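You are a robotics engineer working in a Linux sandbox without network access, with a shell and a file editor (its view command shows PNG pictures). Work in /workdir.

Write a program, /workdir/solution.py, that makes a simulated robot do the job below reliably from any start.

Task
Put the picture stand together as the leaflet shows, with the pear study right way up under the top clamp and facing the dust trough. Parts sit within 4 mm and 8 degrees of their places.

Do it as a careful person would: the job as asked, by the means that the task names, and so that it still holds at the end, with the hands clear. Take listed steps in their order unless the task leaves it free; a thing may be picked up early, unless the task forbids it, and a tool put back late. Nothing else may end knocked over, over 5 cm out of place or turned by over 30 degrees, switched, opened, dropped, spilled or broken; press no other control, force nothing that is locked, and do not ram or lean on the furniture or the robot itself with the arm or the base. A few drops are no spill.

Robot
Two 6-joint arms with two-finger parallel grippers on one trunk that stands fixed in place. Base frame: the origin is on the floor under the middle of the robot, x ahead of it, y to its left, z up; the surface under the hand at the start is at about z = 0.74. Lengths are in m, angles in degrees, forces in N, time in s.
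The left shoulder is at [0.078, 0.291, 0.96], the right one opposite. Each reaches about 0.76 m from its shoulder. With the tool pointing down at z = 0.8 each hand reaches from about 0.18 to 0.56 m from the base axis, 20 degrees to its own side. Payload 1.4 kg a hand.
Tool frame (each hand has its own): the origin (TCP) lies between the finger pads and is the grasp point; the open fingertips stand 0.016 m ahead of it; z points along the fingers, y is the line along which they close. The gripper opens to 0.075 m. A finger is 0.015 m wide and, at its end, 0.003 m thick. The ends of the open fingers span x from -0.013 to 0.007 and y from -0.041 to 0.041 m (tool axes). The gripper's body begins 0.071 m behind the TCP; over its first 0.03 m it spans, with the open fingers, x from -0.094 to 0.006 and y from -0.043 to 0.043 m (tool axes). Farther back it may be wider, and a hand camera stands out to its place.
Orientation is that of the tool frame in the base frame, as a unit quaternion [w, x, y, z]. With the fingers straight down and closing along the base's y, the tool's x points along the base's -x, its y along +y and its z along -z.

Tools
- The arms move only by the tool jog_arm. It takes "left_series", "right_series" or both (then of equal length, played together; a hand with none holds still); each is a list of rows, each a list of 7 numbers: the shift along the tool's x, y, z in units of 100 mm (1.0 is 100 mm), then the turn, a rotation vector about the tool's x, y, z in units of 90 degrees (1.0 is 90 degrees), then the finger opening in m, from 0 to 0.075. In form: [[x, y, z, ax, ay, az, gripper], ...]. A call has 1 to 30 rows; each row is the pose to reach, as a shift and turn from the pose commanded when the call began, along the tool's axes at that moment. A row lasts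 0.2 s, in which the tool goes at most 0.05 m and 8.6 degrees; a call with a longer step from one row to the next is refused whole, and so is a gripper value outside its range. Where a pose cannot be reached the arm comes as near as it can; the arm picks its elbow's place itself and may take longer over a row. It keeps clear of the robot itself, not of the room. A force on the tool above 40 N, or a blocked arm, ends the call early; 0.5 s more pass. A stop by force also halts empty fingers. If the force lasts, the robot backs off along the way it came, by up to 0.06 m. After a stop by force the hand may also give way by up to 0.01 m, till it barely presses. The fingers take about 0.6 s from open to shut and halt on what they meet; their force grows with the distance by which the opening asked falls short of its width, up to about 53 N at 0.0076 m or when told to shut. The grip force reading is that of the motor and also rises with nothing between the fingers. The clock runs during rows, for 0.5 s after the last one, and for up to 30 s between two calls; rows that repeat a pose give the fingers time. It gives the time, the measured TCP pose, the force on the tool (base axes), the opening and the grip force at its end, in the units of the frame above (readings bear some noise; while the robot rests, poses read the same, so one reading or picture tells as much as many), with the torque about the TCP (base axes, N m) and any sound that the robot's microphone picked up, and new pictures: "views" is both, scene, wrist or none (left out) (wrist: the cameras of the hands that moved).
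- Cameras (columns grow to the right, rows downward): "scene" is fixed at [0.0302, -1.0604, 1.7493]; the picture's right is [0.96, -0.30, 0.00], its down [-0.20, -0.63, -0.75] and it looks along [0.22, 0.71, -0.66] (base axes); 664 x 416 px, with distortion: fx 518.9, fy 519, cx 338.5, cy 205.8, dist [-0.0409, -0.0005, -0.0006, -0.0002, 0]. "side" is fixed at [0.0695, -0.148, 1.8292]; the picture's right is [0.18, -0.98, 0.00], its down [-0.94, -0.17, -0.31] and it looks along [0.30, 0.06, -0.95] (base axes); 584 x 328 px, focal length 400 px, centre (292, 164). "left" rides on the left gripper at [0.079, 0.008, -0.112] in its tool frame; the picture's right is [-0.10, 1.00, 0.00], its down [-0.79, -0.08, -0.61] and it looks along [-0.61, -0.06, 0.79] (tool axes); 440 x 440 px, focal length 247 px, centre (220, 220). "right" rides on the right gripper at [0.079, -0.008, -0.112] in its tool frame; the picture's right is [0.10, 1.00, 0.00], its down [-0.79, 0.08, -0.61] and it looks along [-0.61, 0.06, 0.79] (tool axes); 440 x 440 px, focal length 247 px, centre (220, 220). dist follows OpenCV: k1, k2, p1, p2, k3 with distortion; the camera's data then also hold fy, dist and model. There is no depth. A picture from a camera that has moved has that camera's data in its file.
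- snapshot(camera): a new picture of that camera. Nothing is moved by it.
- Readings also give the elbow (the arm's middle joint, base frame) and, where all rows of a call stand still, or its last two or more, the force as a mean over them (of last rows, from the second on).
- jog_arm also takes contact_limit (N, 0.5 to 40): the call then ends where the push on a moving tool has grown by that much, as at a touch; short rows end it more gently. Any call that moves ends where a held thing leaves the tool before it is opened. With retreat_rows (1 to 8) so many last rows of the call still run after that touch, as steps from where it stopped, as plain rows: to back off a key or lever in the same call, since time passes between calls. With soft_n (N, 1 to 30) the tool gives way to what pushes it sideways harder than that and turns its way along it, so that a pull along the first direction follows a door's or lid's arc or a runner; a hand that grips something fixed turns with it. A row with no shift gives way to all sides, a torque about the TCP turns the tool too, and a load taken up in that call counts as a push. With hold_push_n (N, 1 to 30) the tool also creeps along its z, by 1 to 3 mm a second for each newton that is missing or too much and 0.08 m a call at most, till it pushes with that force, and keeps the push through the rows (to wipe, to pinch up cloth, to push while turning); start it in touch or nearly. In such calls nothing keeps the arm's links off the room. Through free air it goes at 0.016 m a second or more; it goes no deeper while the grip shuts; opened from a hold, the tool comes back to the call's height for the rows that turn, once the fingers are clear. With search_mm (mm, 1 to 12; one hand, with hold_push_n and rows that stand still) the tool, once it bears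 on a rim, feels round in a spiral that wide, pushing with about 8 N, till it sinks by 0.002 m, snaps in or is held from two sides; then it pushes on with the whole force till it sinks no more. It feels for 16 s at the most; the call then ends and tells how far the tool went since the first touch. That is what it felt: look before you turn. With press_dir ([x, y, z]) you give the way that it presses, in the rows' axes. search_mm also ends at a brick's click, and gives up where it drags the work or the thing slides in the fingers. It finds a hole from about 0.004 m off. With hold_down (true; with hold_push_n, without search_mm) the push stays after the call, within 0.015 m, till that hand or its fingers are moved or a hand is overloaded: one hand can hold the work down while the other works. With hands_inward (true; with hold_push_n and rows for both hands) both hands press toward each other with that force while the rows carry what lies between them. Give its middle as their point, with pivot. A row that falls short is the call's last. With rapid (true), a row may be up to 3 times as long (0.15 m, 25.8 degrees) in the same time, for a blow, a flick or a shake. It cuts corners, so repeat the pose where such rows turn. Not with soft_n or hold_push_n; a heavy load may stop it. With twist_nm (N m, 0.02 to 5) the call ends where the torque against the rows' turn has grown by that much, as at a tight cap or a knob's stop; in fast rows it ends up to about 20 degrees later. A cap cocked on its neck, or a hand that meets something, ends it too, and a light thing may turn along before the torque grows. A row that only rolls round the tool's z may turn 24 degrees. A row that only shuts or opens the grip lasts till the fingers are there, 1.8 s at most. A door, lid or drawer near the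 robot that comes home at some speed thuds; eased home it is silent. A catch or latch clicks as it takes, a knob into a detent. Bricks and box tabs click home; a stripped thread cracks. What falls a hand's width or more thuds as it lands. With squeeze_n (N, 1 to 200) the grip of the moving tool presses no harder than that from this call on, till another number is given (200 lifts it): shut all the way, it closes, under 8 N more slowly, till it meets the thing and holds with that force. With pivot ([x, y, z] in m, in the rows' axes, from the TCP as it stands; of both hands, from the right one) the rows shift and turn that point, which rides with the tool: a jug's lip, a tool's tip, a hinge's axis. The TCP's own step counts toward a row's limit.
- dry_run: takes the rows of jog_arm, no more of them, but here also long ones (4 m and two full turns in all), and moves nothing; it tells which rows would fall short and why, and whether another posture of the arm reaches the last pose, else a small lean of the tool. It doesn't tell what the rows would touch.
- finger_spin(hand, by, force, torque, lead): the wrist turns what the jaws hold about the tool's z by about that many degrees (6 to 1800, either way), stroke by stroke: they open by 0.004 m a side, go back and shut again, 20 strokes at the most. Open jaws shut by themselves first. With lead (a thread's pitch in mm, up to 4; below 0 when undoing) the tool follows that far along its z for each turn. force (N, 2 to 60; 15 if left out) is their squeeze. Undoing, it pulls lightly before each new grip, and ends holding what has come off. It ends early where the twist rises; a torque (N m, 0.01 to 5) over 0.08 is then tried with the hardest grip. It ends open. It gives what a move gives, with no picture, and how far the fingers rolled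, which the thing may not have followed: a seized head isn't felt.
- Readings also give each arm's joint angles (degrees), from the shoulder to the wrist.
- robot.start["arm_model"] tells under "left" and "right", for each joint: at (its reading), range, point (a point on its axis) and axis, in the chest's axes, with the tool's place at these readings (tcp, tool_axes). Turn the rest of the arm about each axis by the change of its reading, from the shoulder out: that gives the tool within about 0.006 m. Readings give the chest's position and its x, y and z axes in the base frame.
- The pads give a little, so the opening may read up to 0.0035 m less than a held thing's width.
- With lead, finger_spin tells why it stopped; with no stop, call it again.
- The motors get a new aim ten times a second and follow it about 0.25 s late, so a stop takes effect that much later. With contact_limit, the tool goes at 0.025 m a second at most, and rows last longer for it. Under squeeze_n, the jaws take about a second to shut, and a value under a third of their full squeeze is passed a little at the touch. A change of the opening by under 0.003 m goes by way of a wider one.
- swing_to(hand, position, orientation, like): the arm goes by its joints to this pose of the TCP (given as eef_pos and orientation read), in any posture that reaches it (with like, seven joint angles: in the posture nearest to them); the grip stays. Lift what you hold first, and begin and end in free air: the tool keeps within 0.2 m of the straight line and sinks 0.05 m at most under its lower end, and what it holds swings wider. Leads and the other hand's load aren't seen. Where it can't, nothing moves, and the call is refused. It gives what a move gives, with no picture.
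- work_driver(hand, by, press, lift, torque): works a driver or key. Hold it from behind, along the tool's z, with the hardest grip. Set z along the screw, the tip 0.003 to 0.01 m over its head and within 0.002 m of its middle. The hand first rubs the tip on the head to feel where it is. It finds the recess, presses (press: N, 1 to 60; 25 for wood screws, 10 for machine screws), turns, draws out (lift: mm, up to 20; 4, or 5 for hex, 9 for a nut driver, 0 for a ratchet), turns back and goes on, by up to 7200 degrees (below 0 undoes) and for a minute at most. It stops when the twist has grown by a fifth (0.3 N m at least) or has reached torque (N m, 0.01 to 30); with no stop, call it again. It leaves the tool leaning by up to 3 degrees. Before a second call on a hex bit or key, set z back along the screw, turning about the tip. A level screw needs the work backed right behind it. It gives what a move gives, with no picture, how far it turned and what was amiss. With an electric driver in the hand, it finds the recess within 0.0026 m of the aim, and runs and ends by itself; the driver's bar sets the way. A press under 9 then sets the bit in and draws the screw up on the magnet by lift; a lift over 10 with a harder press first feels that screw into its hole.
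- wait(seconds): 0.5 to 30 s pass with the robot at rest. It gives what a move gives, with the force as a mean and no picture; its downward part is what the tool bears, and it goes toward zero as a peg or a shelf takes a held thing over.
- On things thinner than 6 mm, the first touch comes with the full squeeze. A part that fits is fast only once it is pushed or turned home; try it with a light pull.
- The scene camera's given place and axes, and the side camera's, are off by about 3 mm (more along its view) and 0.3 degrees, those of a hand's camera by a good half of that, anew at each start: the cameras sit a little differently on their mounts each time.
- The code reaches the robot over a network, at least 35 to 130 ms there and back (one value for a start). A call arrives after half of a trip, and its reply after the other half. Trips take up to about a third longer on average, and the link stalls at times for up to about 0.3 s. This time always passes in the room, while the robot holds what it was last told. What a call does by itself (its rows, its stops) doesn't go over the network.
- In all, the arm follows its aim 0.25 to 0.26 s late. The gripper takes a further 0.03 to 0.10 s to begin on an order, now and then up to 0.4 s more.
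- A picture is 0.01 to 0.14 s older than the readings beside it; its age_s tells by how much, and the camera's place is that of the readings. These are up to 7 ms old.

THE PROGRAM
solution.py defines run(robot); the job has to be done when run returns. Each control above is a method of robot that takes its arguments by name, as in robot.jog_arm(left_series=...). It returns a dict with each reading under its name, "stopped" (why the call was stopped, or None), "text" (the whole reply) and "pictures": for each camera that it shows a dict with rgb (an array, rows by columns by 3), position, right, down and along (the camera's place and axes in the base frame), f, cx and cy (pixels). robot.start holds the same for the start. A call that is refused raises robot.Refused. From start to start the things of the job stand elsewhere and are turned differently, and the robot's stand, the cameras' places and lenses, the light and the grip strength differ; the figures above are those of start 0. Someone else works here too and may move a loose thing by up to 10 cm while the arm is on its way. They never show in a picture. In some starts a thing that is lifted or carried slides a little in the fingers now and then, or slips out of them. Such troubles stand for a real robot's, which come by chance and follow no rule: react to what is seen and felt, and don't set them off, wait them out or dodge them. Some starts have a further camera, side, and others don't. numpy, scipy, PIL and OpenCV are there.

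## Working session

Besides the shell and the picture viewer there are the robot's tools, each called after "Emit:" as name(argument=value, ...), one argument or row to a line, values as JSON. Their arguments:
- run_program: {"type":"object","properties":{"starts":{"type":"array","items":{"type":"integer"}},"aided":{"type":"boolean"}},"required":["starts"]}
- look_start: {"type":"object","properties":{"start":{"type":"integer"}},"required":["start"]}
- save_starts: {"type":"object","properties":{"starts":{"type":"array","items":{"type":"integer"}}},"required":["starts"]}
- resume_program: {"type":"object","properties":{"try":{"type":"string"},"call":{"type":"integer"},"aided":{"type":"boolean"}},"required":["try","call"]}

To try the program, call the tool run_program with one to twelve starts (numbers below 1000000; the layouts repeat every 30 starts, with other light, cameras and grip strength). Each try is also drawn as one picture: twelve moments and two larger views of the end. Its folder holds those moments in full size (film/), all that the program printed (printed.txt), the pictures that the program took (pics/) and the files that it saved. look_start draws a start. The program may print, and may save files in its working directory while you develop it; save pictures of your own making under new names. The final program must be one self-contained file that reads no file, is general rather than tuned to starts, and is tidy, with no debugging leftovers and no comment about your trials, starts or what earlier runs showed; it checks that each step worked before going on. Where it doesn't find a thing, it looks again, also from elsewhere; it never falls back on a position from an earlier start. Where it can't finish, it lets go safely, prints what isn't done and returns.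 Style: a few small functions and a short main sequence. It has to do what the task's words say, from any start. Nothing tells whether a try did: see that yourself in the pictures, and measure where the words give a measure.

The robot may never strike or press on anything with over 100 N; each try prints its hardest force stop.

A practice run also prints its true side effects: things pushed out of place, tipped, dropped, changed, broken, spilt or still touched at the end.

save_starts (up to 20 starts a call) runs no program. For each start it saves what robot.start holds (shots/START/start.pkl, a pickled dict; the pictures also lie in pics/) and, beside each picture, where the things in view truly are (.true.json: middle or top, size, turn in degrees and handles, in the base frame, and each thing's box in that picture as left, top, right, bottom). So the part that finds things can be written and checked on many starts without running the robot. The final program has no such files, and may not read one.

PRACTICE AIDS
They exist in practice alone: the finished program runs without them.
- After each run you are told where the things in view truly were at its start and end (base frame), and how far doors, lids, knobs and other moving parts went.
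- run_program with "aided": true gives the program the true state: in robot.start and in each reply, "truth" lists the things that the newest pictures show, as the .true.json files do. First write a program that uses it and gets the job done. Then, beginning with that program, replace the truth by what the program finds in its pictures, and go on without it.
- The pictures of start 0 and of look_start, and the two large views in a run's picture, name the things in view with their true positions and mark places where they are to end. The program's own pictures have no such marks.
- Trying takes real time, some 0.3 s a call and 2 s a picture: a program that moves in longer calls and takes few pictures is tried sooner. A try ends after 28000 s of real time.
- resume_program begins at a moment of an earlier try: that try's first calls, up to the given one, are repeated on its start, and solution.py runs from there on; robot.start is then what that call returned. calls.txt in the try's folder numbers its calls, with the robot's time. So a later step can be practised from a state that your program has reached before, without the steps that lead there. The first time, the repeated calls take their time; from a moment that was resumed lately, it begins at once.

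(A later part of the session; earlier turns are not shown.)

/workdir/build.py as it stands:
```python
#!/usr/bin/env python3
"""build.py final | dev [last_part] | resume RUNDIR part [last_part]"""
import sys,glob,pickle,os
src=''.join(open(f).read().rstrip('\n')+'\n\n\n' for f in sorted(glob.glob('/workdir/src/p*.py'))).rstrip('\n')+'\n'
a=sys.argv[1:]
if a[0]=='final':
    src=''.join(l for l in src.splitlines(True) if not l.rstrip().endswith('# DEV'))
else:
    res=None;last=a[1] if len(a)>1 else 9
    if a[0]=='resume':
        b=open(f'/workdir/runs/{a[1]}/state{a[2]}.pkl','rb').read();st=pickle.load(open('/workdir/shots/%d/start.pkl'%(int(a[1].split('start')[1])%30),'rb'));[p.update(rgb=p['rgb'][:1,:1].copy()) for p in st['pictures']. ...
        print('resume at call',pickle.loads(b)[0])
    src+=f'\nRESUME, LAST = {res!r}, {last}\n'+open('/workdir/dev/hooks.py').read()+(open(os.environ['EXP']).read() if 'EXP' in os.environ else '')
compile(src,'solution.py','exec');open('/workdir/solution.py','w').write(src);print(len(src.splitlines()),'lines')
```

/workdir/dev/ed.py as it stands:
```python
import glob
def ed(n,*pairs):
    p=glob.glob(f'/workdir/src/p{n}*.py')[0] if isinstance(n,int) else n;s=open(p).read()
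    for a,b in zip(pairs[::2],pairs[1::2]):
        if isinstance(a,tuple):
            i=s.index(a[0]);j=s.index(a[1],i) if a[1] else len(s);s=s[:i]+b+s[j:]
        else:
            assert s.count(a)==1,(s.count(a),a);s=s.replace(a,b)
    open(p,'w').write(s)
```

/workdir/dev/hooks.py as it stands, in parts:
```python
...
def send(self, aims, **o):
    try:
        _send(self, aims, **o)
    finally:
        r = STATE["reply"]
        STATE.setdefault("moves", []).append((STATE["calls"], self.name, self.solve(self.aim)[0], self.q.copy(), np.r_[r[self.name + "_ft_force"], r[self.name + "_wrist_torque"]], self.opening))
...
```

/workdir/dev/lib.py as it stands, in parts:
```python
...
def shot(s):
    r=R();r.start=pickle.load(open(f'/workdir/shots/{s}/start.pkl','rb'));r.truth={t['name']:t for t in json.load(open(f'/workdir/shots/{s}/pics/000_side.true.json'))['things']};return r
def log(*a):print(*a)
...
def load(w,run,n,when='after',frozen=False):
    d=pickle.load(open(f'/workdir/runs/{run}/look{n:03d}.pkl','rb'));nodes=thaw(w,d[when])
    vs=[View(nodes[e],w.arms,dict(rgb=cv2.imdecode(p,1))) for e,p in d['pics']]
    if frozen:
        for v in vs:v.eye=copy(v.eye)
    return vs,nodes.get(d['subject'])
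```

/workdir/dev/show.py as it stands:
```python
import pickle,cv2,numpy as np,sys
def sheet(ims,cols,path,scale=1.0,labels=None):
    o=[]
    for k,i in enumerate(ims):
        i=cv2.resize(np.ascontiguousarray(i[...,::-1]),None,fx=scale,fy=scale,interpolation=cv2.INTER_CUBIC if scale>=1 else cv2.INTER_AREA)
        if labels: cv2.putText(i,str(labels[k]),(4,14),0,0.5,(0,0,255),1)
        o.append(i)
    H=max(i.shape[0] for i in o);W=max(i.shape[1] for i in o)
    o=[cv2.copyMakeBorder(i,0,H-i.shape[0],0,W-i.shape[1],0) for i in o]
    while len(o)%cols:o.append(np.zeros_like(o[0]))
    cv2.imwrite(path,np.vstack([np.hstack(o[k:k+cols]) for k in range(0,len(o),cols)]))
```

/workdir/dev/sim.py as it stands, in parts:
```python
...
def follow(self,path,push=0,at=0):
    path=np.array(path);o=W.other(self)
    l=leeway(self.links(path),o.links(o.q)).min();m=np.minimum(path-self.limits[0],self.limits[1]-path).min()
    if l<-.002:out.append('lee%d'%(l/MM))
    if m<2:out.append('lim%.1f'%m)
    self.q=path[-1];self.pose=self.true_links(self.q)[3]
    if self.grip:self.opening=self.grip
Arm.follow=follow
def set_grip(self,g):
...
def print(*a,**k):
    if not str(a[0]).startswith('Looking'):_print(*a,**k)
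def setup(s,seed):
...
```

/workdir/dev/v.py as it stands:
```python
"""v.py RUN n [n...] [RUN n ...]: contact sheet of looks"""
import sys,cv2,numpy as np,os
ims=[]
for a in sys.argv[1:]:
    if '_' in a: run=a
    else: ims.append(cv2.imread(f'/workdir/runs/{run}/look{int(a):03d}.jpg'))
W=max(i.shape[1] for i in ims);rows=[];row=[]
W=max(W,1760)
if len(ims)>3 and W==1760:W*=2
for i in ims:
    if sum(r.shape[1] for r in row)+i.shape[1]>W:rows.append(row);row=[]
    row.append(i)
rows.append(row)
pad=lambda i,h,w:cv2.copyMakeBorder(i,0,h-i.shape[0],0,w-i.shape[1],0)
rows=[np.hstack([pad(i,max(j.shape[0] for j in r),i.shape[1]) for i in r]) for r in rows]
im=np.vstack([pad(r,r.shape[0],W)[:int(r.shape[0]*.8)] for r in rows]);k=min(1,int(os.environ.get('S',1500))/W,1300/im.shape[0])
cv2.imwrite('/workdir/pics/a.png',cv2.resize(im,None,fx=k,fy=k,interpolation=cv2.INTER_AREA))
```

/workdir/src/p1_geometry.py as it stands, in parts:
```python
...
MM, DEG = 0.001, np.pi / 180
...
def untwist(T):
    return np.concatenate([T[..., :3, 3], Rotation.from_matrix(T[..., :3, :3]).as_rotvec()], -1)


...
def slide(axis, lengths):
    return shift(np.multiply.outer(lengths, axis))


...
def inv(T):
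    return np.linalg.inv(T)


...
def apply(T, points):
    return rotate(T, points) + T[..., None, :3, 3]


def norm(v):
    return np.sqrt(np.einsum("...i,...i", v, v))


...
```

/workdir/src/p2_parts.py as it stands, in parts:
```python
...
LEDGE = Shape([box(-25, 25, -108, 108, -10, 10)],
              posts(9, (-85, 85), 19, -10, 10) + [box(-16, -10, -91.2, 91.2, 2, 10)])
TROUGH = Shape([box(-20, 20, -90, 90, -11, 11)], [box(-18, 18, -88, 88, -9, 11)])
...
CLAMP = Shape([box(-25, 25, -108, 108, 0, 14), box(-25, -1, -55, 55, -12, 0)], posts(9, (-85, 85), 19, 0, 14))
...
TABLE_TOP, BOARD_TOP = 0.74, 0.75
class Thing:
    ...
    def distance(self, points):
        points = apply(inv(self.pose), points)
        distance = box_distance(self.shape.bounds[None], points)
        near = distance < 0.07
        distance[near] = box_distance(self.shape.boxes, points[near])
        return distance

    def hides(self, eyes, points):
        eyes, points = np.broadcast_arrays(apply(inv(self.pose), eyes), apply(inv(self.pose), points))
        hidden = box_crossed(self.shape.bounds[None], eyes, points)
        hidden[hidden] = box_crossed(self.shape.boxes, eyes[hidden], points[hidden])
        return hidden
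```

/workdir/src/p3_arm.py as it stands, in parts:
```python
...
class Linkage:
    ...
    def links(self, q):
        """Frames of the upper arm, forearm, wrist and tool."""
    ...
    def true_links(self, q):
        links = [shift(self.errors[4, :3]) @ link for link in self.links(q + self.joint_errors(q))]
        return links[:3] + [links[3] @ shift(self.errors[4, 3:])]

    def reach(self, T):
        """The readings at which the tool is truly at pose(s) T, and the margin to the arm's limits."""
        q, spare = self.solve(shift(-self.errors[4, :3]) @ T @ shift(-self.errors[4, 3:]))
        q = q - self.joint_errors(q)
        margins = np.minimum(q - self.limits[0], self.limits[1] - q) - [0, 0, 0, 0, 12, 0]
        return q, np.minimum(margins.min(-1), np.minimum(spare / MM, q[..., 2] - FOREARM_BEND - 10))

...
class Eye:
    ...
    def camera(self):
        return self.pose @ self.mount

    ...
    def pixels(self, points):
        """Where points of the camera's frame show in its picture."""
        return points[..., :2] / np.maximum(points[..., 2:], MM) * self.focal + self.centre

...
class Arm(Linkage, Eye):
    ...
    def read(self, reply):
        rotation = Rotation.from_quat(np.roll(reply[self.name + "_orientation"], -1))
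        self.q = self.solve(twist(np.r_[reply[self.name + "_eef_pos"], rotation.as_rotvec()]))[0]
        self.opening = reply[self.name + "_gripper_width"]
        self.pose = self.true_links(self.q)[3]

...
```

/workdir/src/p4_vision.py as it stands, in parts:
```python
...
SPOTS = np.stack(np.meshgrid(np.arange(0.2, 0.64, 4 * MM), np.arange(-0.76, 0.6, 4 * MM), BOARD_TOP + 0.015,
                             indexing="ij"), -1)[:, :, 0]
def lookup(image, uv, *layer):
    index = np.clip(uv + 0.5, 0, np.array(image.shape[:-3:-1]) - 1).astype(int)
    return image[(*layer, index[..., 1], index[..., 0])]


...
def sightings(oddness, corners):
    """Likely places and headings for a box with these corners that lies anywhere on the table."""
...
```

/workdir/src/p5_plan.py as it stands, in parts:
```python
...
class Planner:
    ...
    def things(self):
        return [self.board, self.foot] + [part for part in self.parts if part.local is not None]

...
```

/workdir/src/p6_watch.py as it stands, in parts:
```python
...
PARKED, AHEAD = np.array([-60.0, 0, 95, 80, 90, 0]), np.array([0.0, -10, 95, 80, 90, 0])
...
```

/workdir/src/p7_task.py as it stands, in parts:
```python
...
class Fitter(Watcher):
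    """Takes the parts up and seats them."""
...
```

```bash
cd /workdir && cd dev && python3 - <<'E'
from ed import ed
l='PARKED, AHEAD = np.array([-60.0, 0, 95, 80, 90, 0]), np.array([0.0, -10, 95, 80, 90, 0])\n'
ed(6,l,'');ed(5,'HANDOVER_COST = 4\n',l+'HANDOVER_COST = 4\n')
E
cd ..; cat > dev/simall <<'E'
#!/bin/bash
cd /workdir; ./py dev/sim.py $1 $(seq 0 2 29) > /tmp/a 2>&1 & ./py dev/sim.py $1 $(seq 1 2 29) > /tmp/b 2>&1; wait; sort -n /tmp/a /tmp/b
E
chmod +x dev/simall; dev/simall 0
```

```text
0 116s | P2.3r C1.8 !!the right upright does not go in C1.8 !!the right upright does not go in C1.8 !!the right upright does not go in C1.8 !!the right upright does not go in C1.8 !!the right upright does not go in C1.8 !!the right upright does not go in C1.8 !!the right upright does not go in C1.8 !!the right upright does not go in C1.8 !!the right upright does not go in C1.8 !!the right upright does no
Not done: the dust trough is not in its place.
Not done: the dust trough is not in its place.
Not done: the dust trough is not in its place.
Not done: the dust trough is not in its place.
Not done: the dust trough is not in its place.
Not done: the dust trough is not in its place.
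Not done: the dust trough is not in its place.
Not done: the dust trough is not in its place.
Not done: the dust trough is not in its place.
Not done: the dust trough is not in its place.
Not done: the dust trough is not in its place.
Not done: the dust trough is not in its place.
Not done: the dust trough is not in its place.
Not done: the dust trough is not in its place.
Not done: the dust trough is not in its place.
Not done: the dust trough is not in its place.
Not done: the dust trough is not in its place.
Not done: the dust trough is not in its place.
Not done: the dust trough is not in its place.
Not done: the dust trough is not in its place.
Not done: the dust trough is not in its place.
Not done: the dust trough is not in its place.
Not done: the dust trough is not in its place.
Not done: the dust trough is not in its place.
Not done: the dust trough is not in its place.
Not done: the dust trough is not in its place.
Not done: the dust trough is not in its place.
Not done: the ledge is not in its place.
Not done: the ledge is not in its place.
Not done: the ledge is not in its place.
Not done: the ledge is not in its place.
Not done: the ledge is not in its place.
Not done: the ledge is not in its place.
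Not done: the ledge is not in its place.
Not done: the ledge is not in its place.
Not done: the ledge is not in its place.
Not done: the ledge is not in its place.
Not done: the ledge is not in its place.
Not done: the ledge is not in its place.
Not done: the ledge is not in its place.
Not done: the ledge is not in its place.
Not done: the ledge is not in its place.
Not done: the ledge is not in its place.
Not done: the ledge is not in its place.
Not done: the ledge is not in its place.
Not done: the ledge is not in its place.
Not done: the ledge is not in its place.
Not done: the ledge is not in its place.
Not done: the ledge is not in its place.
Not done: the ledge is not in its place.
Not done: the ledge is not in its place.
Not done: the ledge is not in its place.
Not done: the ledge is not in its place.
Not done: the ledge is not in its place.
Not done: the left upright is not in its place.
Not done: the left upright is not in its place.
Not done: the left upright is not in its place.
Not done: the left upright is not in its place.
Not done: the left upright is not in its place.
Not done: the left upright is not in its place.
Not done: the left upright is not in its place.
Not done: the left upright is not in its place.
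Not done: the left upright is not in its place.
Not done: the left upright is not in its place.
Not done: the left upright is not in its place.
Not done: the left upright is not in its place.
Not done: the left upright is not in its place.
Not done: the left upright is not in its place.
Not done: the left upright is not in its place.
Not done: the left upright is not in its place.
Not done: the left upright is not in its place.
Not done: the left upright is not in its place.
Not done: the pear study is not in its place.
Not done: the pear study is not in its place.
Not done: the pear study is not in its place.
Not done: the pear study is not in its place.
Not done: the pear study is not in its place.
Not done: the pear study is not in its place.
Not done: the pear study is not in its place.
Not done: the pear study is not in its place.
Not done: the pear study is not in its place.
Not done: the pear study is not in its place.
Not done: the pear study is not in its place.
Not done: the pear study is not in its place.
Not done: the pear study is not in its place.
Not done: the pear study is not in its place.
Not done: the pear study is not in its place.
Not done: the pear study is not in its place.
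Not done: the pear study is not in its place.
Not done: the pear study is not in its place.
Not done: the pear study is not in its place.
Not done: the pear study is not in its place.
Not done: the pear study is not in its place.
Not done: the pear study is not in its place.
Not done: the pear study is not in its place.
Not done: the pear study is not in its place.
Not done: the pear study is not in its place.
Not done: the pear study is not in its place.
Not done: the pear study is not in its place.
Not done: the pear study is not in its place.
Not done: the pear study is not in its place.
Not done: the pear study is not in its place.
Not done: the pear study is not in its place.
Not done: the pear study is not in its place.
Not done: the pear study is not in its place.
Not done: the pear study is not in its place.
Not done: the pear study is not in its place.
Not done: the pear study is not in its place.
Not done: the right upright is not in its place.
Not done: the right upright is not in its place.
Not done: the right upright is not in its place.
Not done: the right upright is not in its place.
Not done: the right upright is not in its place.
Not done: the right upright is not in its place.
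Not done: the right upright is not in its place.
Not done: the right upright is not in its place.
Not done: the right upright is not in its place.
Not done: the top clamp is not in its place.
Not done: the top clamp is not in its place.
Not done: the top clamp is not in its place.
Not done: the top clamp is not in its place.
Not done: the top clamp is not in its place.
Not done: the top clamp is not in its place.
Not done: the top clamp is not in its place.
Not done: the top clamp is not in its place.
Not done: the top clamp is not in its place.
Not done: the top clamp is not in its place.
Not done: the top clamp is not in its place.
Not done: the top clamp is not in its place.
Not done: the top clamp is not in its place.
Not done: the top clamp is not in its place.
Not done: the top clamp is not in its place.
Not done: the top clamp is not in its place.
Not done: the top clamp is not in its place.
Not done: the top clamp is not in its place.
Not done: the top clamp is not in its place.
Not done: the top clamp is not in its place.
Not done: the top clamp is not in its place.
Not done: the top clamp is not in its place.
Not done: the top clamp is not in its place.
Not done: the top clamp is not in its place.
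Not done: the top clamp is not in its place.
Not done: the top clamp is not in its place.
Not done: the top clamp is not in its place.
Not done: the top clamp is not in its place.
Not done: the top clamp is not in its place.
Not done: the top clamp is not in its place.
Not done: the top clamp is not in its place.
Not done: the top clamp is not in its place.
Not done: the top clamp is not in its place.
Not done: the top clamp is not in its place.
Not done: the top clamp is not in its place.
Not done: the top clamp is not in its place.
Not done: the top clamp is not in its place.
Not done: the top clamp is not in its place.
Not done: the top clamp is not in its place.
Not done: the top clamp is not in its place.
Not done: the top clamp is not in its place.
Not done: the top clamp is not in its place.
Not done: the top clamp is not in its place.
Not done: the top clamp is not in its place.
Not done: the top clamp is not in its place.
1 94s | P2.3r C1.3 !!the right upright does not go in C1.3 !!the right upright does not go in C1.3 !!the right upright does not go in C1.3 !!the right upright does not go in C1.3 !!the right upright does not go in C1.3 !!the right upright does not go in C1.3 !!the right upright does not go in C1.3 !!the right upright does not go in C1.3 !!the right upright does not go in C1.3 !!the right upright does no
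2 102s | P2.3r C1.7 !!the right upright does not go in C1.7 !!the right upright does not go in C1.7 !!the right upright does not go in C1.7 !!the right upright does not go in C1.7 !!the right upright does not go in C1.7 !!the right upright does not go in C1.7 !!the right upright does not go in C1.7 !!the right upright does not go in C1.7 !!the right upright does not go in C1.7 !!the right upright does no
3 118s | P2.6r C2.2 !!the right upright does not go in C2.2 !!the right upright does not go in C2.2 !!the right upright does not go in C2.2 !!the right upright does not go in C2.2 !!the right upright does not go in C2.2 !!the right upright does not go in C2.2 !!the right upright does not go in C2.2 !!the right upright does not go in C2.2 !!the right upright does not go in C2.2 !!the right upright does no
4 105s | P2.5r C1.9 !!the right upright does not go in C1.9 !!the right upright does not go in C1.9 !!the right upright does not go in C1.9 !!the right upright does not go in C1.9 !!the right upright does not go in C1.9 !!the right upright does not go in C1.9 !!the right upright does not go in C1.9 !!the right upright does not go in C1.9 !!the right upright does not go in C1.9 !!the right upright does no
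5 117s | P2.6r C1.7 !!the right upright does not go in C1.7 !!the right upright does not go in C1.7 !!the right upright does not go in C1.7 !!the right upright does not go in C1.7 !!the right upright does not go in C1.7 !!the right upright does not go in C1.7 !!the right upright does not go in C1.7 !!the right upright does not go in C1.7 !!the right upright does not go in C1.7 !!the right upright does no
6 102s | P2.4r C1.7 !!the right upright does not go in C1.7 !!the right upright does not go in C1.7 !!the right upright does not go in C1.7 !!the right upright does not go in C1.7 !!the right upright does not go in C1.7 !!the right upright does not go in C1.7 !!the right upright does not go in C1.7 !!the right upright does not go in C1.7 !!the right upright does not go in C1.7 !!the right upright does no
7 131s | P2.3r C1.7 !!the right upright does not go in C1.7 !!the right upright does not go in C1.7 !!the right upright does not go in C1.7 !!the right upright does not go in C1.7 !!the right upright does not go in C1.7 !!the right upright does not go in C1.7 !!the right upright does not go in C1.7 !!the right upright does not go in C1.7 !!the right upright does not go in C1.7 !!the right upright does no
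8 100s | P2.5l C1.9 !!the right upright does not go in lim-1.3 lim-1.3 C1.9 !!the right upright does not go in C1.9 !!the right upright does not go in C1.9 !!the right upright does not go in C1.9 !!the right upright does not go in C1.9 !!the right upright does not go in lim-2.1 lim-1.9 C1.9 !!the right upright does not go in lim-0.4 lim-0.2 C1.9 !!the right upright does not go in C1.9 !!the right upright
```

```bash
cd /workdir && cd dev && python3 - <<'E'
from ed import ed
ed('/workdir/dev/sim.py',"    self.q=path[-1];self","    self.q=path[-1]\n    if np.ndim(push)==2 and len(path)>20:self.q=self.reach(slide(Z,-.003)@self.true_links(self.q)[3])[0]\n    self","startswith('Looking')","startswith(('Looking','Not done'))","[:400]","[:260]")
E
cd ..; dev/simall 0 | head -40
```

```text
0 18s | P2.3r C1.8 | P2.2l C1.7 | P9.1r H5.1 C3.5 | P2.8r C2.2 | P4.4r C3.1 | P3.5r C2.7
1 23s | P2.3r C1.3 | P2.2l C1.3 | P7.9r C6.4 | P2.8r C2.2 | P16.9r H8.1 H4.6 C2.9 | P11.5l H6.1 C4.3
2 26s | P2.3r C1.7 | P2.2l C1.7 | P8.3r H5.7 C4.0 | P2.9r C2.2 | P17.0r H8.3 H5.0 C3.2 | P6.2l C3.7
3 21s | P2.6r C2.2 | P2.3l C1.7 | P8.2r H5.2 C3.6 | P3.0r C2.4 | P5.5r C3.9 | P8.9l H6.5 C3.8
4 21s | P2.5r C1.9 | P2.2l C1.6 | P7.8r H5.1 C3.4 | P2.8r C2.2 | P4.8r C3.5 | P3.8r C3.1
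5 20s | P2.6r C1.7 | P2.2l C1.3 | P7.8r H5.1 C3.5 | P3.1r C2.3 | P4.1r C3.1 | P6.8l lim0.7 lim1.5 C2.9
6 22s | P2.4r C1.7 | P2.2l C1.7 | P8.0r C6.3 | P2.8r C2.2 | P16.9r H8.1 H4.6 C2.9 | P7.3l C3.4
7 23s | P2.3r C1.7 | P2.2l C1.7 | P7.9r H5.0 C3.6 | P2.8r C2.3 | P16.9r H8.0 H5.3 C2.9 | P6.7l C3.4
8 18s | P2.5l C1.9 | P2.3l C1.7 | P11.1r C9.3 | P3.0r C2.4 | P4.2r C3.1 | P2.7l C2.3
9 16s | P2.4r C1.8 | P2.3l C1.7 | P9.5r C9.4 | P2.9r C2.2 | P4.0r C3.1 | P2.8l C2.3
10 17s | P2.4r C1.8 | P2.3l C1.8 | P7.4r C6.7 | P2.8r C2.3 | P3.9r C3.1 | P2.6r C2.2
11 28s | P2.3r C1.7 | P2.3l C1.7 | P8.4r H6.0 C3.4 | P2.8r C2.2 | P7.1r lim1.0 C4.4 | P10.2l H16.5 H9.3 H5.6 C4.0
12 16s | P2.6l C2.0 | P2.3l C1.7 | P10.7l lim1.3 C7.6 | P4.6r C3.6 | P4.0r C3.0 | P2.7l C2.3
13 27s | P2.3r C1.7 | P2.3l C1.8 | P10.6r H6.5 C5.2 | P2.8r C2.2 | P17.0r H8.6 H4.9 C3.2 | P8.2r H4.7 C3.4
14 19s | P2.4r C1.8 | P2.2l C1.7 | P7.8r H5.6 C3.5 | P3.0r C2.3 | P4.3r C3.1 | P3.5r C2.8
15 27s | P2.2r C1.7 | P2.3r C1.6 | P9.5r H6.4 C5.1 | P2.8r C2.3 | P16.9r H8.6 H5.8 lim-1.1 C3.4 lim-0.9 | P7.8r H4.6 C3.3
16 19s | P2.3l C1.7 | P2.3l C1.7 | P8.1r H5.2 C3.5 | P3.0r C2.5 | P4.7r C2.8 | P2.4l C1.9
17 18s | P2.8r C2.2 | P2.3l C1.7 | P8.0r H5.2 C3.6 | P2.8r C2.3 | P6.4r lim1.8 C4.3 | P5.3l C3.6
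18 18s | P2.4r C1.7 | P2.3l C1.7 | P8.5r C6.5 | P2.8r C2.2 | P4.2r C3.0 | P3.1r C2.6
19 25s | P2.3r C1.8 | P2.2l C1.7 | P10.3r H8.9 R0.28 C7.1 | P2.7r C2.2 | P5.4r C3.9 | P4.9r C4.2
20 28s | P2.3r C1.7 | P2.3l C1.7 | P16.5l H8.7 H5.1 C3.5 | P2.8r C2.2 | P17.2r H8.9 H5.6 C3.8 | P6.5l C3.5
21 24s | P2.4r C1.8 | P2.2l C1.7 | P12.6l H8.5 H5.4 C3.5 | P2.8r C2.3 | P4.3r C3.4 | P3.6r C3.3
22 21s | P2.4r C1.8 | P2.2l C1.7 | P8.4r H5.2 C3.5 | P2.8r C2.2 | P4.4r C3.1 | P3.7r C2.9
23 31s | P2.3r C1.7 | P2.4l C1.7 | P16.4l H8.8 H5.0 C3.5 | P2.8r C2.3 | P16.9r H8.4 H4.8 C3.1 | P8.8r H5.0 C3.5
24 19s | P2.3r C1.7 | P2.2l C1.7 | P8.1r C6.4 | P2.8r C2.2 | P4.5r C3.7 | P3.5r C3.1
25 21s | P2.4r C1.7 | P2.2l C1.7 | P8.6r H5.2 C3.4 | P2.8r C2.3 | P5.9r C4.5 | P3.0r C2.3
26 20s | P2.5r C1.7 | P2.3l C1.7 | P8.4r H5.5 C3.5 | P2.9r C2.3 | P4.0r C3.0 | P2.4l C2.0
27 25s | P2.7r C2.1 | P2.3l C1.7 | P8.0r H5.1 C3.5 | P3.2r C2.7 | P17.1r H8.0 H4.6 C2.9 | P6.0l C3.7
28 20s | P2.3l C1.3 | P2.2l C1.6 | P6.1l C4.5 | P3.5r C2.7 | P3.7r C2.7 | P8.3l H5.1 C3.3
29 21s | P2.4r C1.7 | P2.2l C1.7 | P7.8r H5.2 C3.5 | P2.7r C2.2 | P4.5r C3.1 | P3.8r C2.9
```

```bash
cd /workdir && cd dev && python3 - <<'E'
from ed import ed
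ed(3,"self.send(self.links(np.array(aims + aims[-1:]))[3])","self.send(self.links(np.clip(aims + aims[-1:], self.limits[0] + 0.3, self.limits[1] - 0.3))[3])")
E
cd ..; ./build.py dev
```

```text
1558 lines
```

Emit:
run_program(
  starts=[31,36,37,38,39,40,41,43,50,53],
  aided=true,
)

```text
start 31: the program ran to its end; ended at 183 s after 96 calls; force stops 0; side effects: none; picture: runs/022_start31/film.png
truly, at the start (base frame, m): square upright middle [0.568, 0.16, 0.864], turned -90.0 degrees; square upright middle [0.568, 0.07, 0.864], turned -90.0 degrees; grooved ledge middle [0.298, 0.011, 0.757], turned 93.0 degrees; small pear study middle [0.543, -0.415, 0.819], turned -90.0 degrees; top clamp middle [0.473, 0.222, 0.764], turned 178.0 degrees; dust trough middle [0.336, -0.344, 0.761], turned 103.0 degrees; stand foot middle [0.483, -0.15, 0.779], turned -90.0 degrees; picture stand work board middle [0.463, -0.15, 0.76], turned -90.0 degrees
truly, at the end (base frame, m): square upright middle [0.568, 0.16, 0.864], turned -90.0 degrees; square upright middle [0.568, 0.07, 0.864], turned -90.0 degrees; grooved ledge middle [0.298, 0.011, 0.757], turned 93.0 degrees; small pear study middle [0.543, -0.415, 0.819], turned -90.0 degrees; top clamp middle [0.473, 0.222, 0.764], turned 178.0 degrees; dust trough middle [0.336, -0.344, 0.761], turned 103.0 degrees
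Giving up: the right arm may not go there.
Not done: the right upright is not in its place.
Not done: the left upright is not in its place.
Not done: the ledge is not in its place.
Not done: the dust trough is not in its place.
Not done: the pear study is not in its place.
Not done: the top clamp is not in its place.

start 36: the program ran to its end; ended at 1032 s after 779 calls; force stops 0; side effects: none; picture: runs/022_start36/film.png
truly, at the start (base frame, m): square upright middle [0.568, 0.16, 0.864], turned -90.0 degrees; square upright middle [0.568, 0.07, 0.864], turned -90.0 degrees; grooved ledge middle [0.325, 0.044, 0.765], turned 98.0 degrees; small pear study middle [0.543, -0.415, 0.819], turned -90.0 degrees; top clamp middle [0.463, 0.11, 0.768], turned -90.0 degrees; dust trough middle [0.324, -0.357, 0.761], turned 94.0 degrees; stand foot middle [0.483, -0.15, 0.779], turned -90.0 degrees; picture stand work board middle [0.463, -0.15, 0.76], turned -90.0 degrees
truly, at the end (base frame, m): square upright middle [0.513, -0.064, 0.882], turned -90.0 degrees; square upright middle [0.513, -0.234, 0.882], turned -90.0 degrees; grooved ledge middle [0.504, -0.15, 0.818], turned -90.0 degrees; small pear study middle [0.49, -0.149, 0.883], turned -90.0 degrees; top clamp middle [0.504, -0.148, 0.949], turned -90.0 degrees; dust trough middle [0.445, -0.151, 0.776], turned -90.0 degrees
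Looking again: the left arm may not go there.
Looking again: stopped in row 8 (left hand): the held thing left the tool; the commanded pose is now the measured one.

start 37: the program ran to its end; ended at 1035 s after 779 calls; force stops 0; side effects: none; picture: runs/022_start37/film.png
truly, at the start (base frame, m): square upright middle [0.568, 0.16, 0.864], turned -90.0 degrees; square upright middle [0.568, 0.07, 0.864], turned -90.0 degrees; grooved ledge middle [0.363, 0.11, 0.768], turned -90.0 degrees; small pear study middle [0.543, -0.415, 0.819], turned -90.0 degrees; top clamp middle [0.463, 0.11, 0.768], turned -90.0 degrees; dust trough middle [0.353, -0.418, 0.761], turned 81.0 degrees; stand foot middle [0.483, -0.15, 0.779], turned -90.0 degrees; picture stand work board middle [0.463, -0.15, 0.76], turned -90.0 degrees
truly, at the end (base frame, m): square upright middle [0.514, -0.065, 0.882], turned 180.0 degrees; square upright middle [0.513, -0.235, 0.882], turned -90.0 degrees; grooved ledge middle [0.503, -0.15, 0.818], turned -90.0 degrees; small pear study middle [0.491, -0.149, 0.883], turned -90.0 degrees; top clamp middle [0.504, -0.149, 0.949], turned -90.0 degrees; dust trough middle [0.445, -0.15, 0.776], turned -91.0 degrees
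Looking again: the top clamp is not where it should be.

start 38: the program ran to its end; ended at 865 s after 632 calls; force stops 0; side effects: none; picture: runs/022_start38/film.png
truly, at the start (base frame, m): square upright middle [0.518, 0.21, 0.864], turned -90.0 degrees; square upright middle [0.518, 0.12, 0.864], turned -90.0 degrees; grooved ledge middle [0.239, 0.153, 0.756], turned -87.0 degrees; small pear study middle [0.493, -0.365, 0.819], turned -90.0 degrees; top clamp middle [0.413, 0.16, 0.768], turned -90.0 degrees; dust trough middle [0.31, -0.415, 0.761], turned -113.0 degrees; stand foot middle [0.433, -0.1, 0.779], turned -90.0 degrees; picture stand work board middle [0.413, -0.1, 0.76], turned -90.0 degrees
truly, at the end (base frame, m): square upright middle [0.463, -0.015, 0.882], turned -90.0 degrees; square upright middle [0.463, -0.185, 0.882], turned -90.0 degrees; grooved ledge middle [0.453, -0.1, 0.818], turned -90.0 degrees; small pear study middle [0.44, -0.099, 0.883], turned -90.0 degrees; top clamp middle [0.454, -0.1, 0.949], turned -90.0 degrees; dust trough middle [0.394, -0.101, 0.776], turned 90.0 degrees
Looking again: the right arm may not go there.

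start 39: the program ran to its end; ended at 11 s after 10 calls; force stops 0; side effects: none; picture: runs/022_start39/film.png
truly, at the start (base frame, m): square upright middle [0.518, 0.21, 0.864], turned -90.0 degrees; square upright middle [0.518, 0.12, 0.864], turned -90.0 degrees; grooved ledge middle [0.262, 0.063, 0.761], turned -83.0 degrees; small pear study middle [0.493, -0.365, 0.819], turned -90.0 degrees; top clamp middle [0.413, 0.16, 0.768], turned -90.0 degrees; dust trough middle [0.296, -0.348, 0.761], turned -35.0 degrees; picture stand work board middle [0.413, -0.1, 0.76], turned -90.0 degrees; stand foot middle [0.433, -0.1, 0.779], turned -90.0 degrees
truly, at the end (base frame, m): square upright middle [0.518, 0.21, 0.864], turned -90.0 degrees; square upright middle [0.518, 0.12, 0.864], turned -90.0 degrees; grooved ledge middle [0.262, 0.063, 0.761], turned -83.0 degrees; small pear study middle [0.493, -0.365, 0.819], turned -90.0 degrees; top clamp middle [0.413, 0.16, 0.768], turned -90.0 degrees; dust trough middle [0.296, -0.348, 0.761], turned -35.0 degrees
Giving up: the left arm may not go there.
Not done: the right upright is not in its place.
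Not done: the left upright is not in its place.
Not done: the ledge is not in its place.
Not done: the dust trough is not in its place.
Not done: the pear study is not in its place.
Not done: the top clamp is not in its place.

start 40: the program ran to its end; ended at 891 s after 671 calls; force stops 0; side effects: none; picture: runs/022_start40/film.png
truly, at the start (base frame, m): square upright middle [0.518, 0.06, 0.864], turned -90.0 degrees; square upright middle [0.518, -0.03, 0.864], turned -90.0 degrees; grooved ledge middle [0.295, -0.049, 0.767], turned -85.0 degrees; small pear study middle [0.493, -0.515, 0.819], turned -90.0 degrees; top clamp middle [0.413, 0.01, 0.768], turned -90.0 degrees; dust trough middle [0.372, -0.568, 0.761], turned -113.0 degrees; picture stand work board middle [0.413, -0.25, 0.76], turned -90.0 degrees; stand foot middle [0.433, -0.25, 0.779], turned -90.0 degrees
truly, at the end (base frame, m): square upright middle [0.463, -0.163, 0.882], turned -90.0 degrees; square upright middle [0.463, -0.333, 0.882], turned -90.0 degrees; grooved ledge middle [0.453, -0.25, 0.818], turned -90.0 degrees; small pear study middle [0.44, -0.249, 0.883], turned -90.0 degrees; top clamp middle [0.453, -0.247, 0.949], turned -90.0 degrees; dust trough middle [0.395, -0.249, 0.776], turned 90.0 degrees; picture stand work board middle [0.413, -0.25, 0.76], turned -90.0 degrees; stand foot middle [0.433, -0.25, 0.779], turned -90.0 degrees
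Looking again: the top clamp is not where it should be.

start 41: the program ran to its end; ended at 831 s after 686 calls; force stops 0; side effects: none; picture: runs/022_start41/film.png
truly, at the start (base frame, m): square upright middle [0.518, 0.11, 0.864], turned -90.0 degrees; square upright middle [0.518, 0.02, 0.864], turned -90.0 degrees; grooved ledge middle [0.322, 0.102, 0.766], turned 82.0 degrees; small pear study middle [0.493, -0.465, 0.819], turned -90.0 degrees; top clamp middle [0.443, 0.103, 0.766], turned 81.0 degrees; dust trough middle [0.346, -0.445, 0.761], turned -25.0 degrees; picture stand work board middle [0.413, -0.2, 0.76], turned -90.0 degrees; stand foot middle [0.433, -0.2, 0.779], turned -90.0 degrees
truly, at the end (base frame, m): square upright middle [0.463, -0.114, 0.882], turned -90.0 degrees; square upright middle [0.463, -0.284, 0.882], turned -90.0 degrees; grooved ledge middle [0.453, -0.199, 0.818], turned -90.0 degrees; small pear study middle [0.44, -0.198, 0.883], turned -90.0 degrees; top clamp middle [0.454, -0.198, 0.949], turned -90.0 degrees; dust trough middle [0.394, -0.201, 0.776], turned 90.0 degrees

start 43: the program ran to its end; ended at 909 s after 715 calls; force stops 0; side effects: none; picture: runs/022_start43/film.png
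truly, at the start (base frame, m): square upright middle [0.568, 0.11, 0.864], turned -90.0 degrees; square upright middle [0.568, 0.02, 0.864], turned -90.0 degrees; grooved ledge middle [0.348, 0.099, 0.766], turned 103.0 degrees; small pear study middle [0.543, -0.465, 0.819], turned -90.0 degrees; top clamp middle [0.463, 0.06, 0.768], turned -90.0 degrees; dust trough middle [0.298, -0.411, 0.758], turned -97.0 degrees; stand foot middle [0.483, -0.2, 0.779], turned -90.0 degrees; picture stand work board middle [0.463, -0.2, 0.76], turned -90.0 degrees
truly, at the end (base frame, m): square upright middle [0.513, -0.115, 0.882], turned -90.0 degrees; square upright middle [0.514, -0.285, 0.882], turned -90.0 degrees; grooved ledge middle [0.503, -0.2, 0.818], turned -90.0 degrees; small pear study middle [0.491, -0.199, 0.883], turned -90.0 degrees; top clamp middle [0.504, -0.199, 0.949], turned -90.0 degrees; dust trough middle [0.445, -0.199, 0.776], turned 90.0 degrees
Looking again: something keeps the fingers off the pear study.

start 50: the program ran to its end; ended at 916 s after 703 calls; force stops 0; side effects: none; picture: runs/022_start50/film.png
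truly, at the start (base frame, m): square upright middle [0.568, 0.11, 0.864], turned -90.0 degrees; square upright middle [0.568, 0.02, 0.864], turned -90.0 degrees; grooved ledge middle [0.382, 0.171, 0.765], turned 83.0 degrees; small pear study middle [0.543, -0.465, 0.819], turned -90.0 degrees; top clamp middle [0.463, 0.06, 0.768], turned -90.0 degrees; dust trough middle [0.352, -0.378, 0.761], turned -87.0 degrees; stand foot middle [0.483, -0.2, 0.779], turned -90.0 degrees; picture stand work board middle [0.463, -0.2, 0.76], turned -90.0 degrees
truly, at the end (base frame, m): square upright middle [0.513, -0.114, 0.882], turned -90.0 degrees; square upright middle [0.514, -0.284, 0.882], turned -90.0 degrees; grooved ledge middle [0.504, -0.199, 0.818], turned -90.0 degrees; small pear study middle [0.491, -0.199, 0.883], turned -90.0 degrees; top clamp middle [0.504, -0.198, 0.949], turned -90.0 degrees; dust trough middle [0.444, -0.2, 0.776], turned 90.0 degrees
Looking again: the left arm may not go there.

start 53: the program ran to its end; ended at 1095 s after 837 calls; force stops 0; side effects: none; picture: runs/022_start53/film.png
truly, at the start (base frame, m): square upright middle [0.568, 0.11, 0.864], turned -90.0 degrees; square upright middle [0.568, 0.02, 0.864], turned -90.0 degrees; grooved ledge middle [0.358, 0.15, 0.767], turned 112.0 degrees; small pear study middle [0.543, -0.465, 0.819], turned -90.0 degrees; top clamp middle [0.526, 0.186, 0.762], turned -94.0 degrees; dust trough middle [0.361, -0.362, 0.761], turned -1.0 degrees; stand foot middle [0.483, -0.2, 0.779], turned -90.0 degrees; picture stand work board middle [0.463, -0.2, 0.76], turned -90.0 degrees
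truly, at the end (base frame, m): square upright middle [0.512, -0.113, 0.882], turned -90.0 degrees; square upright middle [0.513, -0.283, 0.882], turned -90.0 degrees; grooved ledge middle [0.503, -0.2, 0.818], turned -90.0 degrees; small pear study middle [0.49, -0.199, 0.883], turned -90.0 degrees; top clamp middle [0.503, -0.197, 0.949], turned -90.0 degrees; dust trough middle [0.444, -0.2, 0.776], turned 90.0 degrees
Looking again: stopped in row 15 (left hand): the held thing left the tool; the commanded pose is now the measured one.
```

```bash
cd /workdir; grep -H "SOUND" runs/022_*/log.txt | cut -c15-230; dev/s runs/022_start{31,36,37,40,43,53} | grep -E "!!|##|end"; W=220 X="match|look" dev/l 022_start31 0 100 | head -30
```

```text
31/log.txt:[96 182s] SOUND   row 30: joint 6 at its end (1 is at the shoulder); short by 0.006 m and 119.0 degrees; another posture of the arm reaches the last pose) [ 30.0   4.8 117.1  60.4 123.1 -88.8]
36/log.txt:[548 726s] SOUND   row 30: joint 6 at its end (1 is at the shoulder); short by 0.011 m and 133.0 degrees; another posture of the arm reaches the last pose) [ 27.7  16.3 120.0   9.1  79.5 -94.0]
38/log.txt:[207 296s] SOUND   row 1: the arm would meet the robot's body; short by 0.003 m and 3.0 degrees; no clear posture reaches the last pose from here; it does with the tool turned by [-11.0, 10.0, -1.0] degree
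39/log.txt:[10 11s] SOUND   row 30: joint 6 at its end (1 is at the shoulder); short by 0.007 m and 116.0 degrees; another posture of the arm reaches the last pose) [ 35.4  12.6 119.6  68.4 136.0 -74.2]
50/log.txt:[70 124s] SOUND   row 30: the arm can't take that pose from this posture; short by 0.022 m and 266.0 degrees; another posture of the arm reaches the last pose) [ 24.7  25.4  85.3  13.0  60.7 -87.7]
## 022_start31B 0.71 F 0.67 id ledg 0.75 id clam 0.82 id trou 0.44 F 0.73 id trou 0.65 !! row 30: joint 6 at its end (1 is at the sh 
end rss 584 cpu 28.2921 real 276.2976
## 022_start36B 0.77 F 0.78 id ledg 0.8 id clam 0.89 id trou 0.69 
540 stud !! row 30: joint 6 at its end (1 is at the sh !! the left arm may not go there F 0.65 
610 clam P6.2 56 g1 !! stopped in row 8 (left hand): the held thi F 0.39 id clam 0.87 
end rss 583 cpu 96.5957 real 1722.3142
## 022_start37B 0.72 F 0.77 id trou 0.78 id ledg 0.8 id clam 0.83 
595 clam P7.6 32 !! the top clamp is not where it should be F 0.11 id clam 0.85 
end rss 584 cpu 99.2287 real 1767.3063
## 022_start40B 0.75 F 0.68 id ledg 0.68 id trou 0.69 id clam 0.64 
524 clam P3.1 34 !! the top clamp is not where it should be F 0.35 id clam 0.87 
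end rss 599 cpu 92.9022 real 1572.4372
## 022_start43B 0.71 F 0.76 id ledg 0.82 id clam 0.88 id trou 0.72 
448 stud H 63 g10 !! something keeps the fingers off the pear s F 0.68 
end rss 584 cpu 84.9911 real 1648.6838
## 022_start53B 0.72 F 0.79 id ledg 0.74 id clam 0.78 id trou 0.48 F 0.62 id trou 0.77 
264 ledg H !! stopped in row 15 (left hand): the held th F 0.2 id ledg 0.77 
end rss 584 cpu 116.4014 real 1920.4532
[2 1s] board [0.20 0.33 0.22 0.29 0.71 0.37 0.71 0.71 0.64 0.33 0.71 0.37] [ 463.9 -147.1  750.0   -0.0    0.0    0.2]
[14 25s] orient left [0.66 0.66 0.66 0.66] [ 2.2 -7.2  8.0  1.7 -0.6  1.5]
[18 29s] orient left [0.66 0.66 0.66 0.66] [-1.1  0.9 -2.2 -0.3  0.0  0.1]
[30 52s] orient right [0.75] [ 5.4 -2.5 -0.1 -0.1  2.2  2.4]
[38 68s] orient right [0.80] [15.3 -6.6  7.7  2.2 -0.2  1.0]
[40 70s] orient scene [0.81] [-0.5 -3.7  7.7 -0.2  0.0 -0.0]
[40 70s] presence [('foot', 0.67)]
[40 70s] identify ledge [('ledge', 194, 0.75), ('clamp', 116, 0.73), ('clamp', 116, 0.73)] [ 298.4   13.6  755.7   13.4   -0.7 -176.1]
[40 70s] identify top clamp [('clamp', 205, 0.82), ('clamp', 97, 0.64), ('clamp', 90, 0.62)] [473.4 224.2 763.1 -21.8 -20.7 -89.1]
[40 70s] identify dust trough [('rough', -2, 0.44), ('rough', -11, 0.42), ('rough', -12, 0.41)] [ 180.1 -136.3  752.2   -0.4    5.0    0.1]
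[50 104s] orient left [0.71] [-3.4 -0.0 -1.6  0.1  0.0  0.3]
[54 108s] orient left [0.74] [ 0.2  2.2  0.3 -0.1  0.0 -0.2]
[66 131s] orient right [0.81] [-0.5  0.0 -0.5  0.4  0.1 -0.6]
[70 139s] orient right [0.87] [ 0.4 -0.1 -1.6  0.0 -0.2  0.2]
[72 140s] orient scene [0.81] [ 1.7 -1.3  0.3 -0.1 -0.1  0.0]
[72 140s] presence [('foot', 0.73), ('ledge', 0.74), (' clamp', 0.73)]
[72 140s] identify dust trough [('rough', 73, 0.65), ('rough', 55, 0.62), ('rough', 54, 0.62)] [ 194.5 -521.2  760.4  144.1    1.3  107.4]
[84 167s] orient left [0.72] [ 1.2 -0.5  1.8  0.2  0.1 -0.2]
[88 171s] orient left [0.73] [-1.7  1.3 -0.2 -0.1  0.0  0.3]
[96 182s] SOUND   row 30: joint 6 at its end (1 is at the shoulder); short by 0.006 m and 119.0 degrees; another posture of the arm reaches the last pose) [ 30.0   4.8 117.1  60.4 123.1 -88.8]
[96 182s] end rss 584 cpu 28.2921 real 276.2976
```

```bash
cd /workdir && cat dev/t15.py; S=1500 ./py dev/v.py 022_start31 3 4 9 10 022_start53 3 4 020_start40 3 4
```

```text
"""t15.py any RUN[:n] ... offline finder on the overview ending with look n"""
exec(open('dev/lib.py').read())
for run in sys.argv[2:]:
    run,_,n=os.path.basename(run).partition(':');n=int(n or 6)
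    s=int(run.split('start')[1]);r=shot(s%30);w=Fitter(r);V=[]
    for k in range(n-5,n):V+=load(w,run,k,frozen=True)[0]
    print('==',run);t=time.time();w.overview=lambda:V
    try:w.find(int(sys.argv[1]))
    except Trouble as e:print(e)
    print(round(time.time()-t))
```

View /workdir/pics/a.png

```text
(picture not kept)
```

```bash
cd /workdir; cat > dev/t34.py <<'E'
exec(open('/workdir/dev/lib.py').read())
def raw(self, things):
    eye, uv = self.eye.camera[:3, 3], self.eye.pixels(apply(inv(self.eye.camera), SPOTS))
    ground, seen = eye + (SPOTS - eye) * (eye[2] - BOARD_TOP - MM) / (eye[2] - SPOTS[..., 2:]), lookup(self.field, uv)
    for thing in things: seen &= ~thing.hides(eye, ground)
    return seen,np.log(cv2.remap(self.rgb, uv.astype(np.float32), None, cv2.INTER_LINEAR) + 10),things[0].distance(ground) < 2 * MM,ground[...,0]
if not os.path.exists('/tmp/odd.pkl'):
    D=[]
    for run in sorted(glob.glob('runs/018_*')+glob.glob('runs/02[02]_*')):
        run=run[5:];s=int(run.split('start')[1]);r=shot(s%30);w=Fitter(r);V=[]
        for k in range(1,6):V+=load(w,run,k,frozen=True)[0]
        D.append((run,[raw(v,w.things+w.scenery) for v in V],[(np.array(r.truth[n]['centre']),r.truth[n]['yaw']+90) for n in('grooved ledge','dust trough','top clamp')]))
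    pickle.dump(D,open('/tmp/odd.pkl','wb'))
D=pickle.load(open('/tmp/odd.pkl','rb'))
def odd(seen,t,ob,gx,dark,bright,scale,cut):
    t=t.copy();seen=seen&(gx>cut)
    for area in (seen&ob,seen&~ob): t[area]-=np.median(t[area],0) if area.any() else 0
    m=t.mean(-1,keepdims=True);t-=np.where(m<0,dark,bright)*m
    return np.array([seen,seen*(np.clip(norm(t)/scale,0,1)-.5)])
for par in [(.8,.8,.1,0),(.8,.8,.1,.215),(.8,.6,.1,.215),(.8,.6,.15,.215),(.9,.6,.1,.215),(.9,.7,.1,.215),(.9,.5,.15,.215),(.9,.3,.2,.215),(1,.5,.15,.215)]:
    bad=[];E=[]
    for run,R_,T in D:
        seen,o=sum(odd(*x,*par) for x in R_)
        for sh,n,(c,yaw) in zip((LEDGE,TROUGH,CLAMP),'ltc',T):
            S=sightings(o/(seen+.5),sh.corners);e=[(norm((s[:3,3]-c)[:2])/MM,abs((untwist(s)[5]/DEG-yaw+90)%180-90)) for s in S];k=int(np.argmin([a+2*b for a,b in e]));E.append(e[k])
            if e[k][0]>17 or e[k][1]>7 or k>2:bad.append(f'{run[1:3]}_{run[9:]}{n}{k}:{e[k][0]:.0f},{e[k][1]:.0f}')
    print(par,np.median(E,0),*bad)
E
./py dev/t34.py
```

```text
Traceback (most recent call last):
  File "/workdir/dev/t34.py", line 11, in <module>
    for k in range(1,6):V+=load(w,run,k,frozen=True)[0]
                           ~~~~^^^^^^^^^^^^^^^^^^^^^
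  File "<string>", line 27, in load
FileNotFoundError: [Errno 2] No such file or directory: '/workdir/runs/022_start39/look001.pkl'
```

```bash
cd /workdir && rm -rf runs/022_start39/pics; sed -i "s|        run=run\[5:\];|        if not os.path.exists(run+'/look005.pkl'):continue\n        run=run[5:];|" dev/t34.py; ./py dev/t34.py
```

```text
(0.8, 0.8, 0.1, 0) [9.22 1.  ] 18_0c2:26,0 18_15l1:10,8 18_15c1:100,8 18_27c1:131,4 20_31l3:349,13 20_32t0:20,0 20_33c2:20,5 20_37l1:22,0 20_37c3:30,0 20_38l3:6,1 20_39l0:20,1 20_39t3:20,1 20_39c1:30,0 20_40t3:31,21 20_40c0:31,0 20_42c3:11,4 22_31t3:318,9 22_36t2:365,12 22_38c3:32,0 22_40c2:30,0 22_43l0:17,1 22_50c2:24,0 22_53t2:271,89
(0.8, 0.8, 0.1, 0.215) [9.22 1.  ] 18_0c1:26,0 18_15l1:10,8 18_15c3:15,0 18_27c1:131,4 20_31l3:349,13 20_32t0:20,0 20_33c2:20,5 20_37l1:22,0 20_37c3:30,0 20_39l0:20,1 20_39t3:20,1 20_39c1:30,0 20_40t3:31,21 20_40c0:31,0 20_42c3:11,4 22_31t3:318,9 22_36t2:365,12 22_38c3:32,0 22_40c2:30,0 22_43l0:17,1 22_50c2:24,0
(0.8, 0.6, 0.1, 0.215) [9.22 1.  ] 18_0c1:30,0 18_15l1:10,8 18_15c1:100,8 18_27c1:131,4 20_31l3:349,13 20_33c2:20,5 20_37l1:22,0 20_37c3:30,0 20_39l0:20,1 20_39c1:30,0 20_40t1:496,27 20_40c0:31,0 20_42c3:8,4 22_31t3:318,9 22_36t3:365,16 22_38c3:32,0 22_40c2:26,0 22_50c2:24,0
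(0.8, 0.6, 0.15, 0.215) [8.06 1.  ] 18_15c0:96,0 20_31l3:349,13 20_33c1:20,5 20_37c2:30,0 20_39l0:20,1 20_39c1:30,0 20_40t1:497,27 22_31t3:318,9 22_36t3:365,8 22_38l3:7,3 22_38c1:32,0 22_50c1:22,0
(0.9, 0.6, 0.1, 0.215) [7.81 1.  ] 18_15c0:92,0 18_27c1:131,4 20_31l3:188,3 20_37c3:30,0 20_39l0:20,1 20_39c1:28,0 20_40t1:493,31 20_42c3:8,4 22_31t3:318,9 22_36t3:1,0 22_50c1:22,0
(0.9, 0.7, 0.1, 0.215) [8.06 1.  ] 18_15c0:92,0 18_27c3:12,4 20_31l3:188,3 20_37c2:30,0 20_39l0:20,1 20_39c1:30,0 20_40t3:0,3 22_31t3:318,9 22_43l0:17,1 22_50c1:22,0
(0.9, 0.5, 0.15, 0.215) [7.21 1.  ] 18_15c0:96,0 20_31l3:188,3 20_33t3:516,80 20_39l0:20,1 20_39c1:25,0 20_40t1:493,31 22_31t3:318,9 22_38l0:177,3 22_50c1:22,0
(0.9, 0.3, 0.2, 0.215) [6.71 1.  ] 18_15c0:96,0 20_31l3:188,3 20_33t2:567,64 20_38l3:3,1 20_39l1:20,1 20_39c0:22,0 20_40t2:485,31 22_31t3:318,9 22_36t3:5,0 22_38l0:177,3 22_50c1:22,0
(1, 0.5, 0.15, 0.215) [7. 1.] 20_31l3:188,3 20_32t3:9,0 20_33t2:516,80 20_39l1:20,1 20_39c0:26,0 20_40t3:6,1 22_31t2:378,9 22_38l0:177,3 22_50c1:22,0
```

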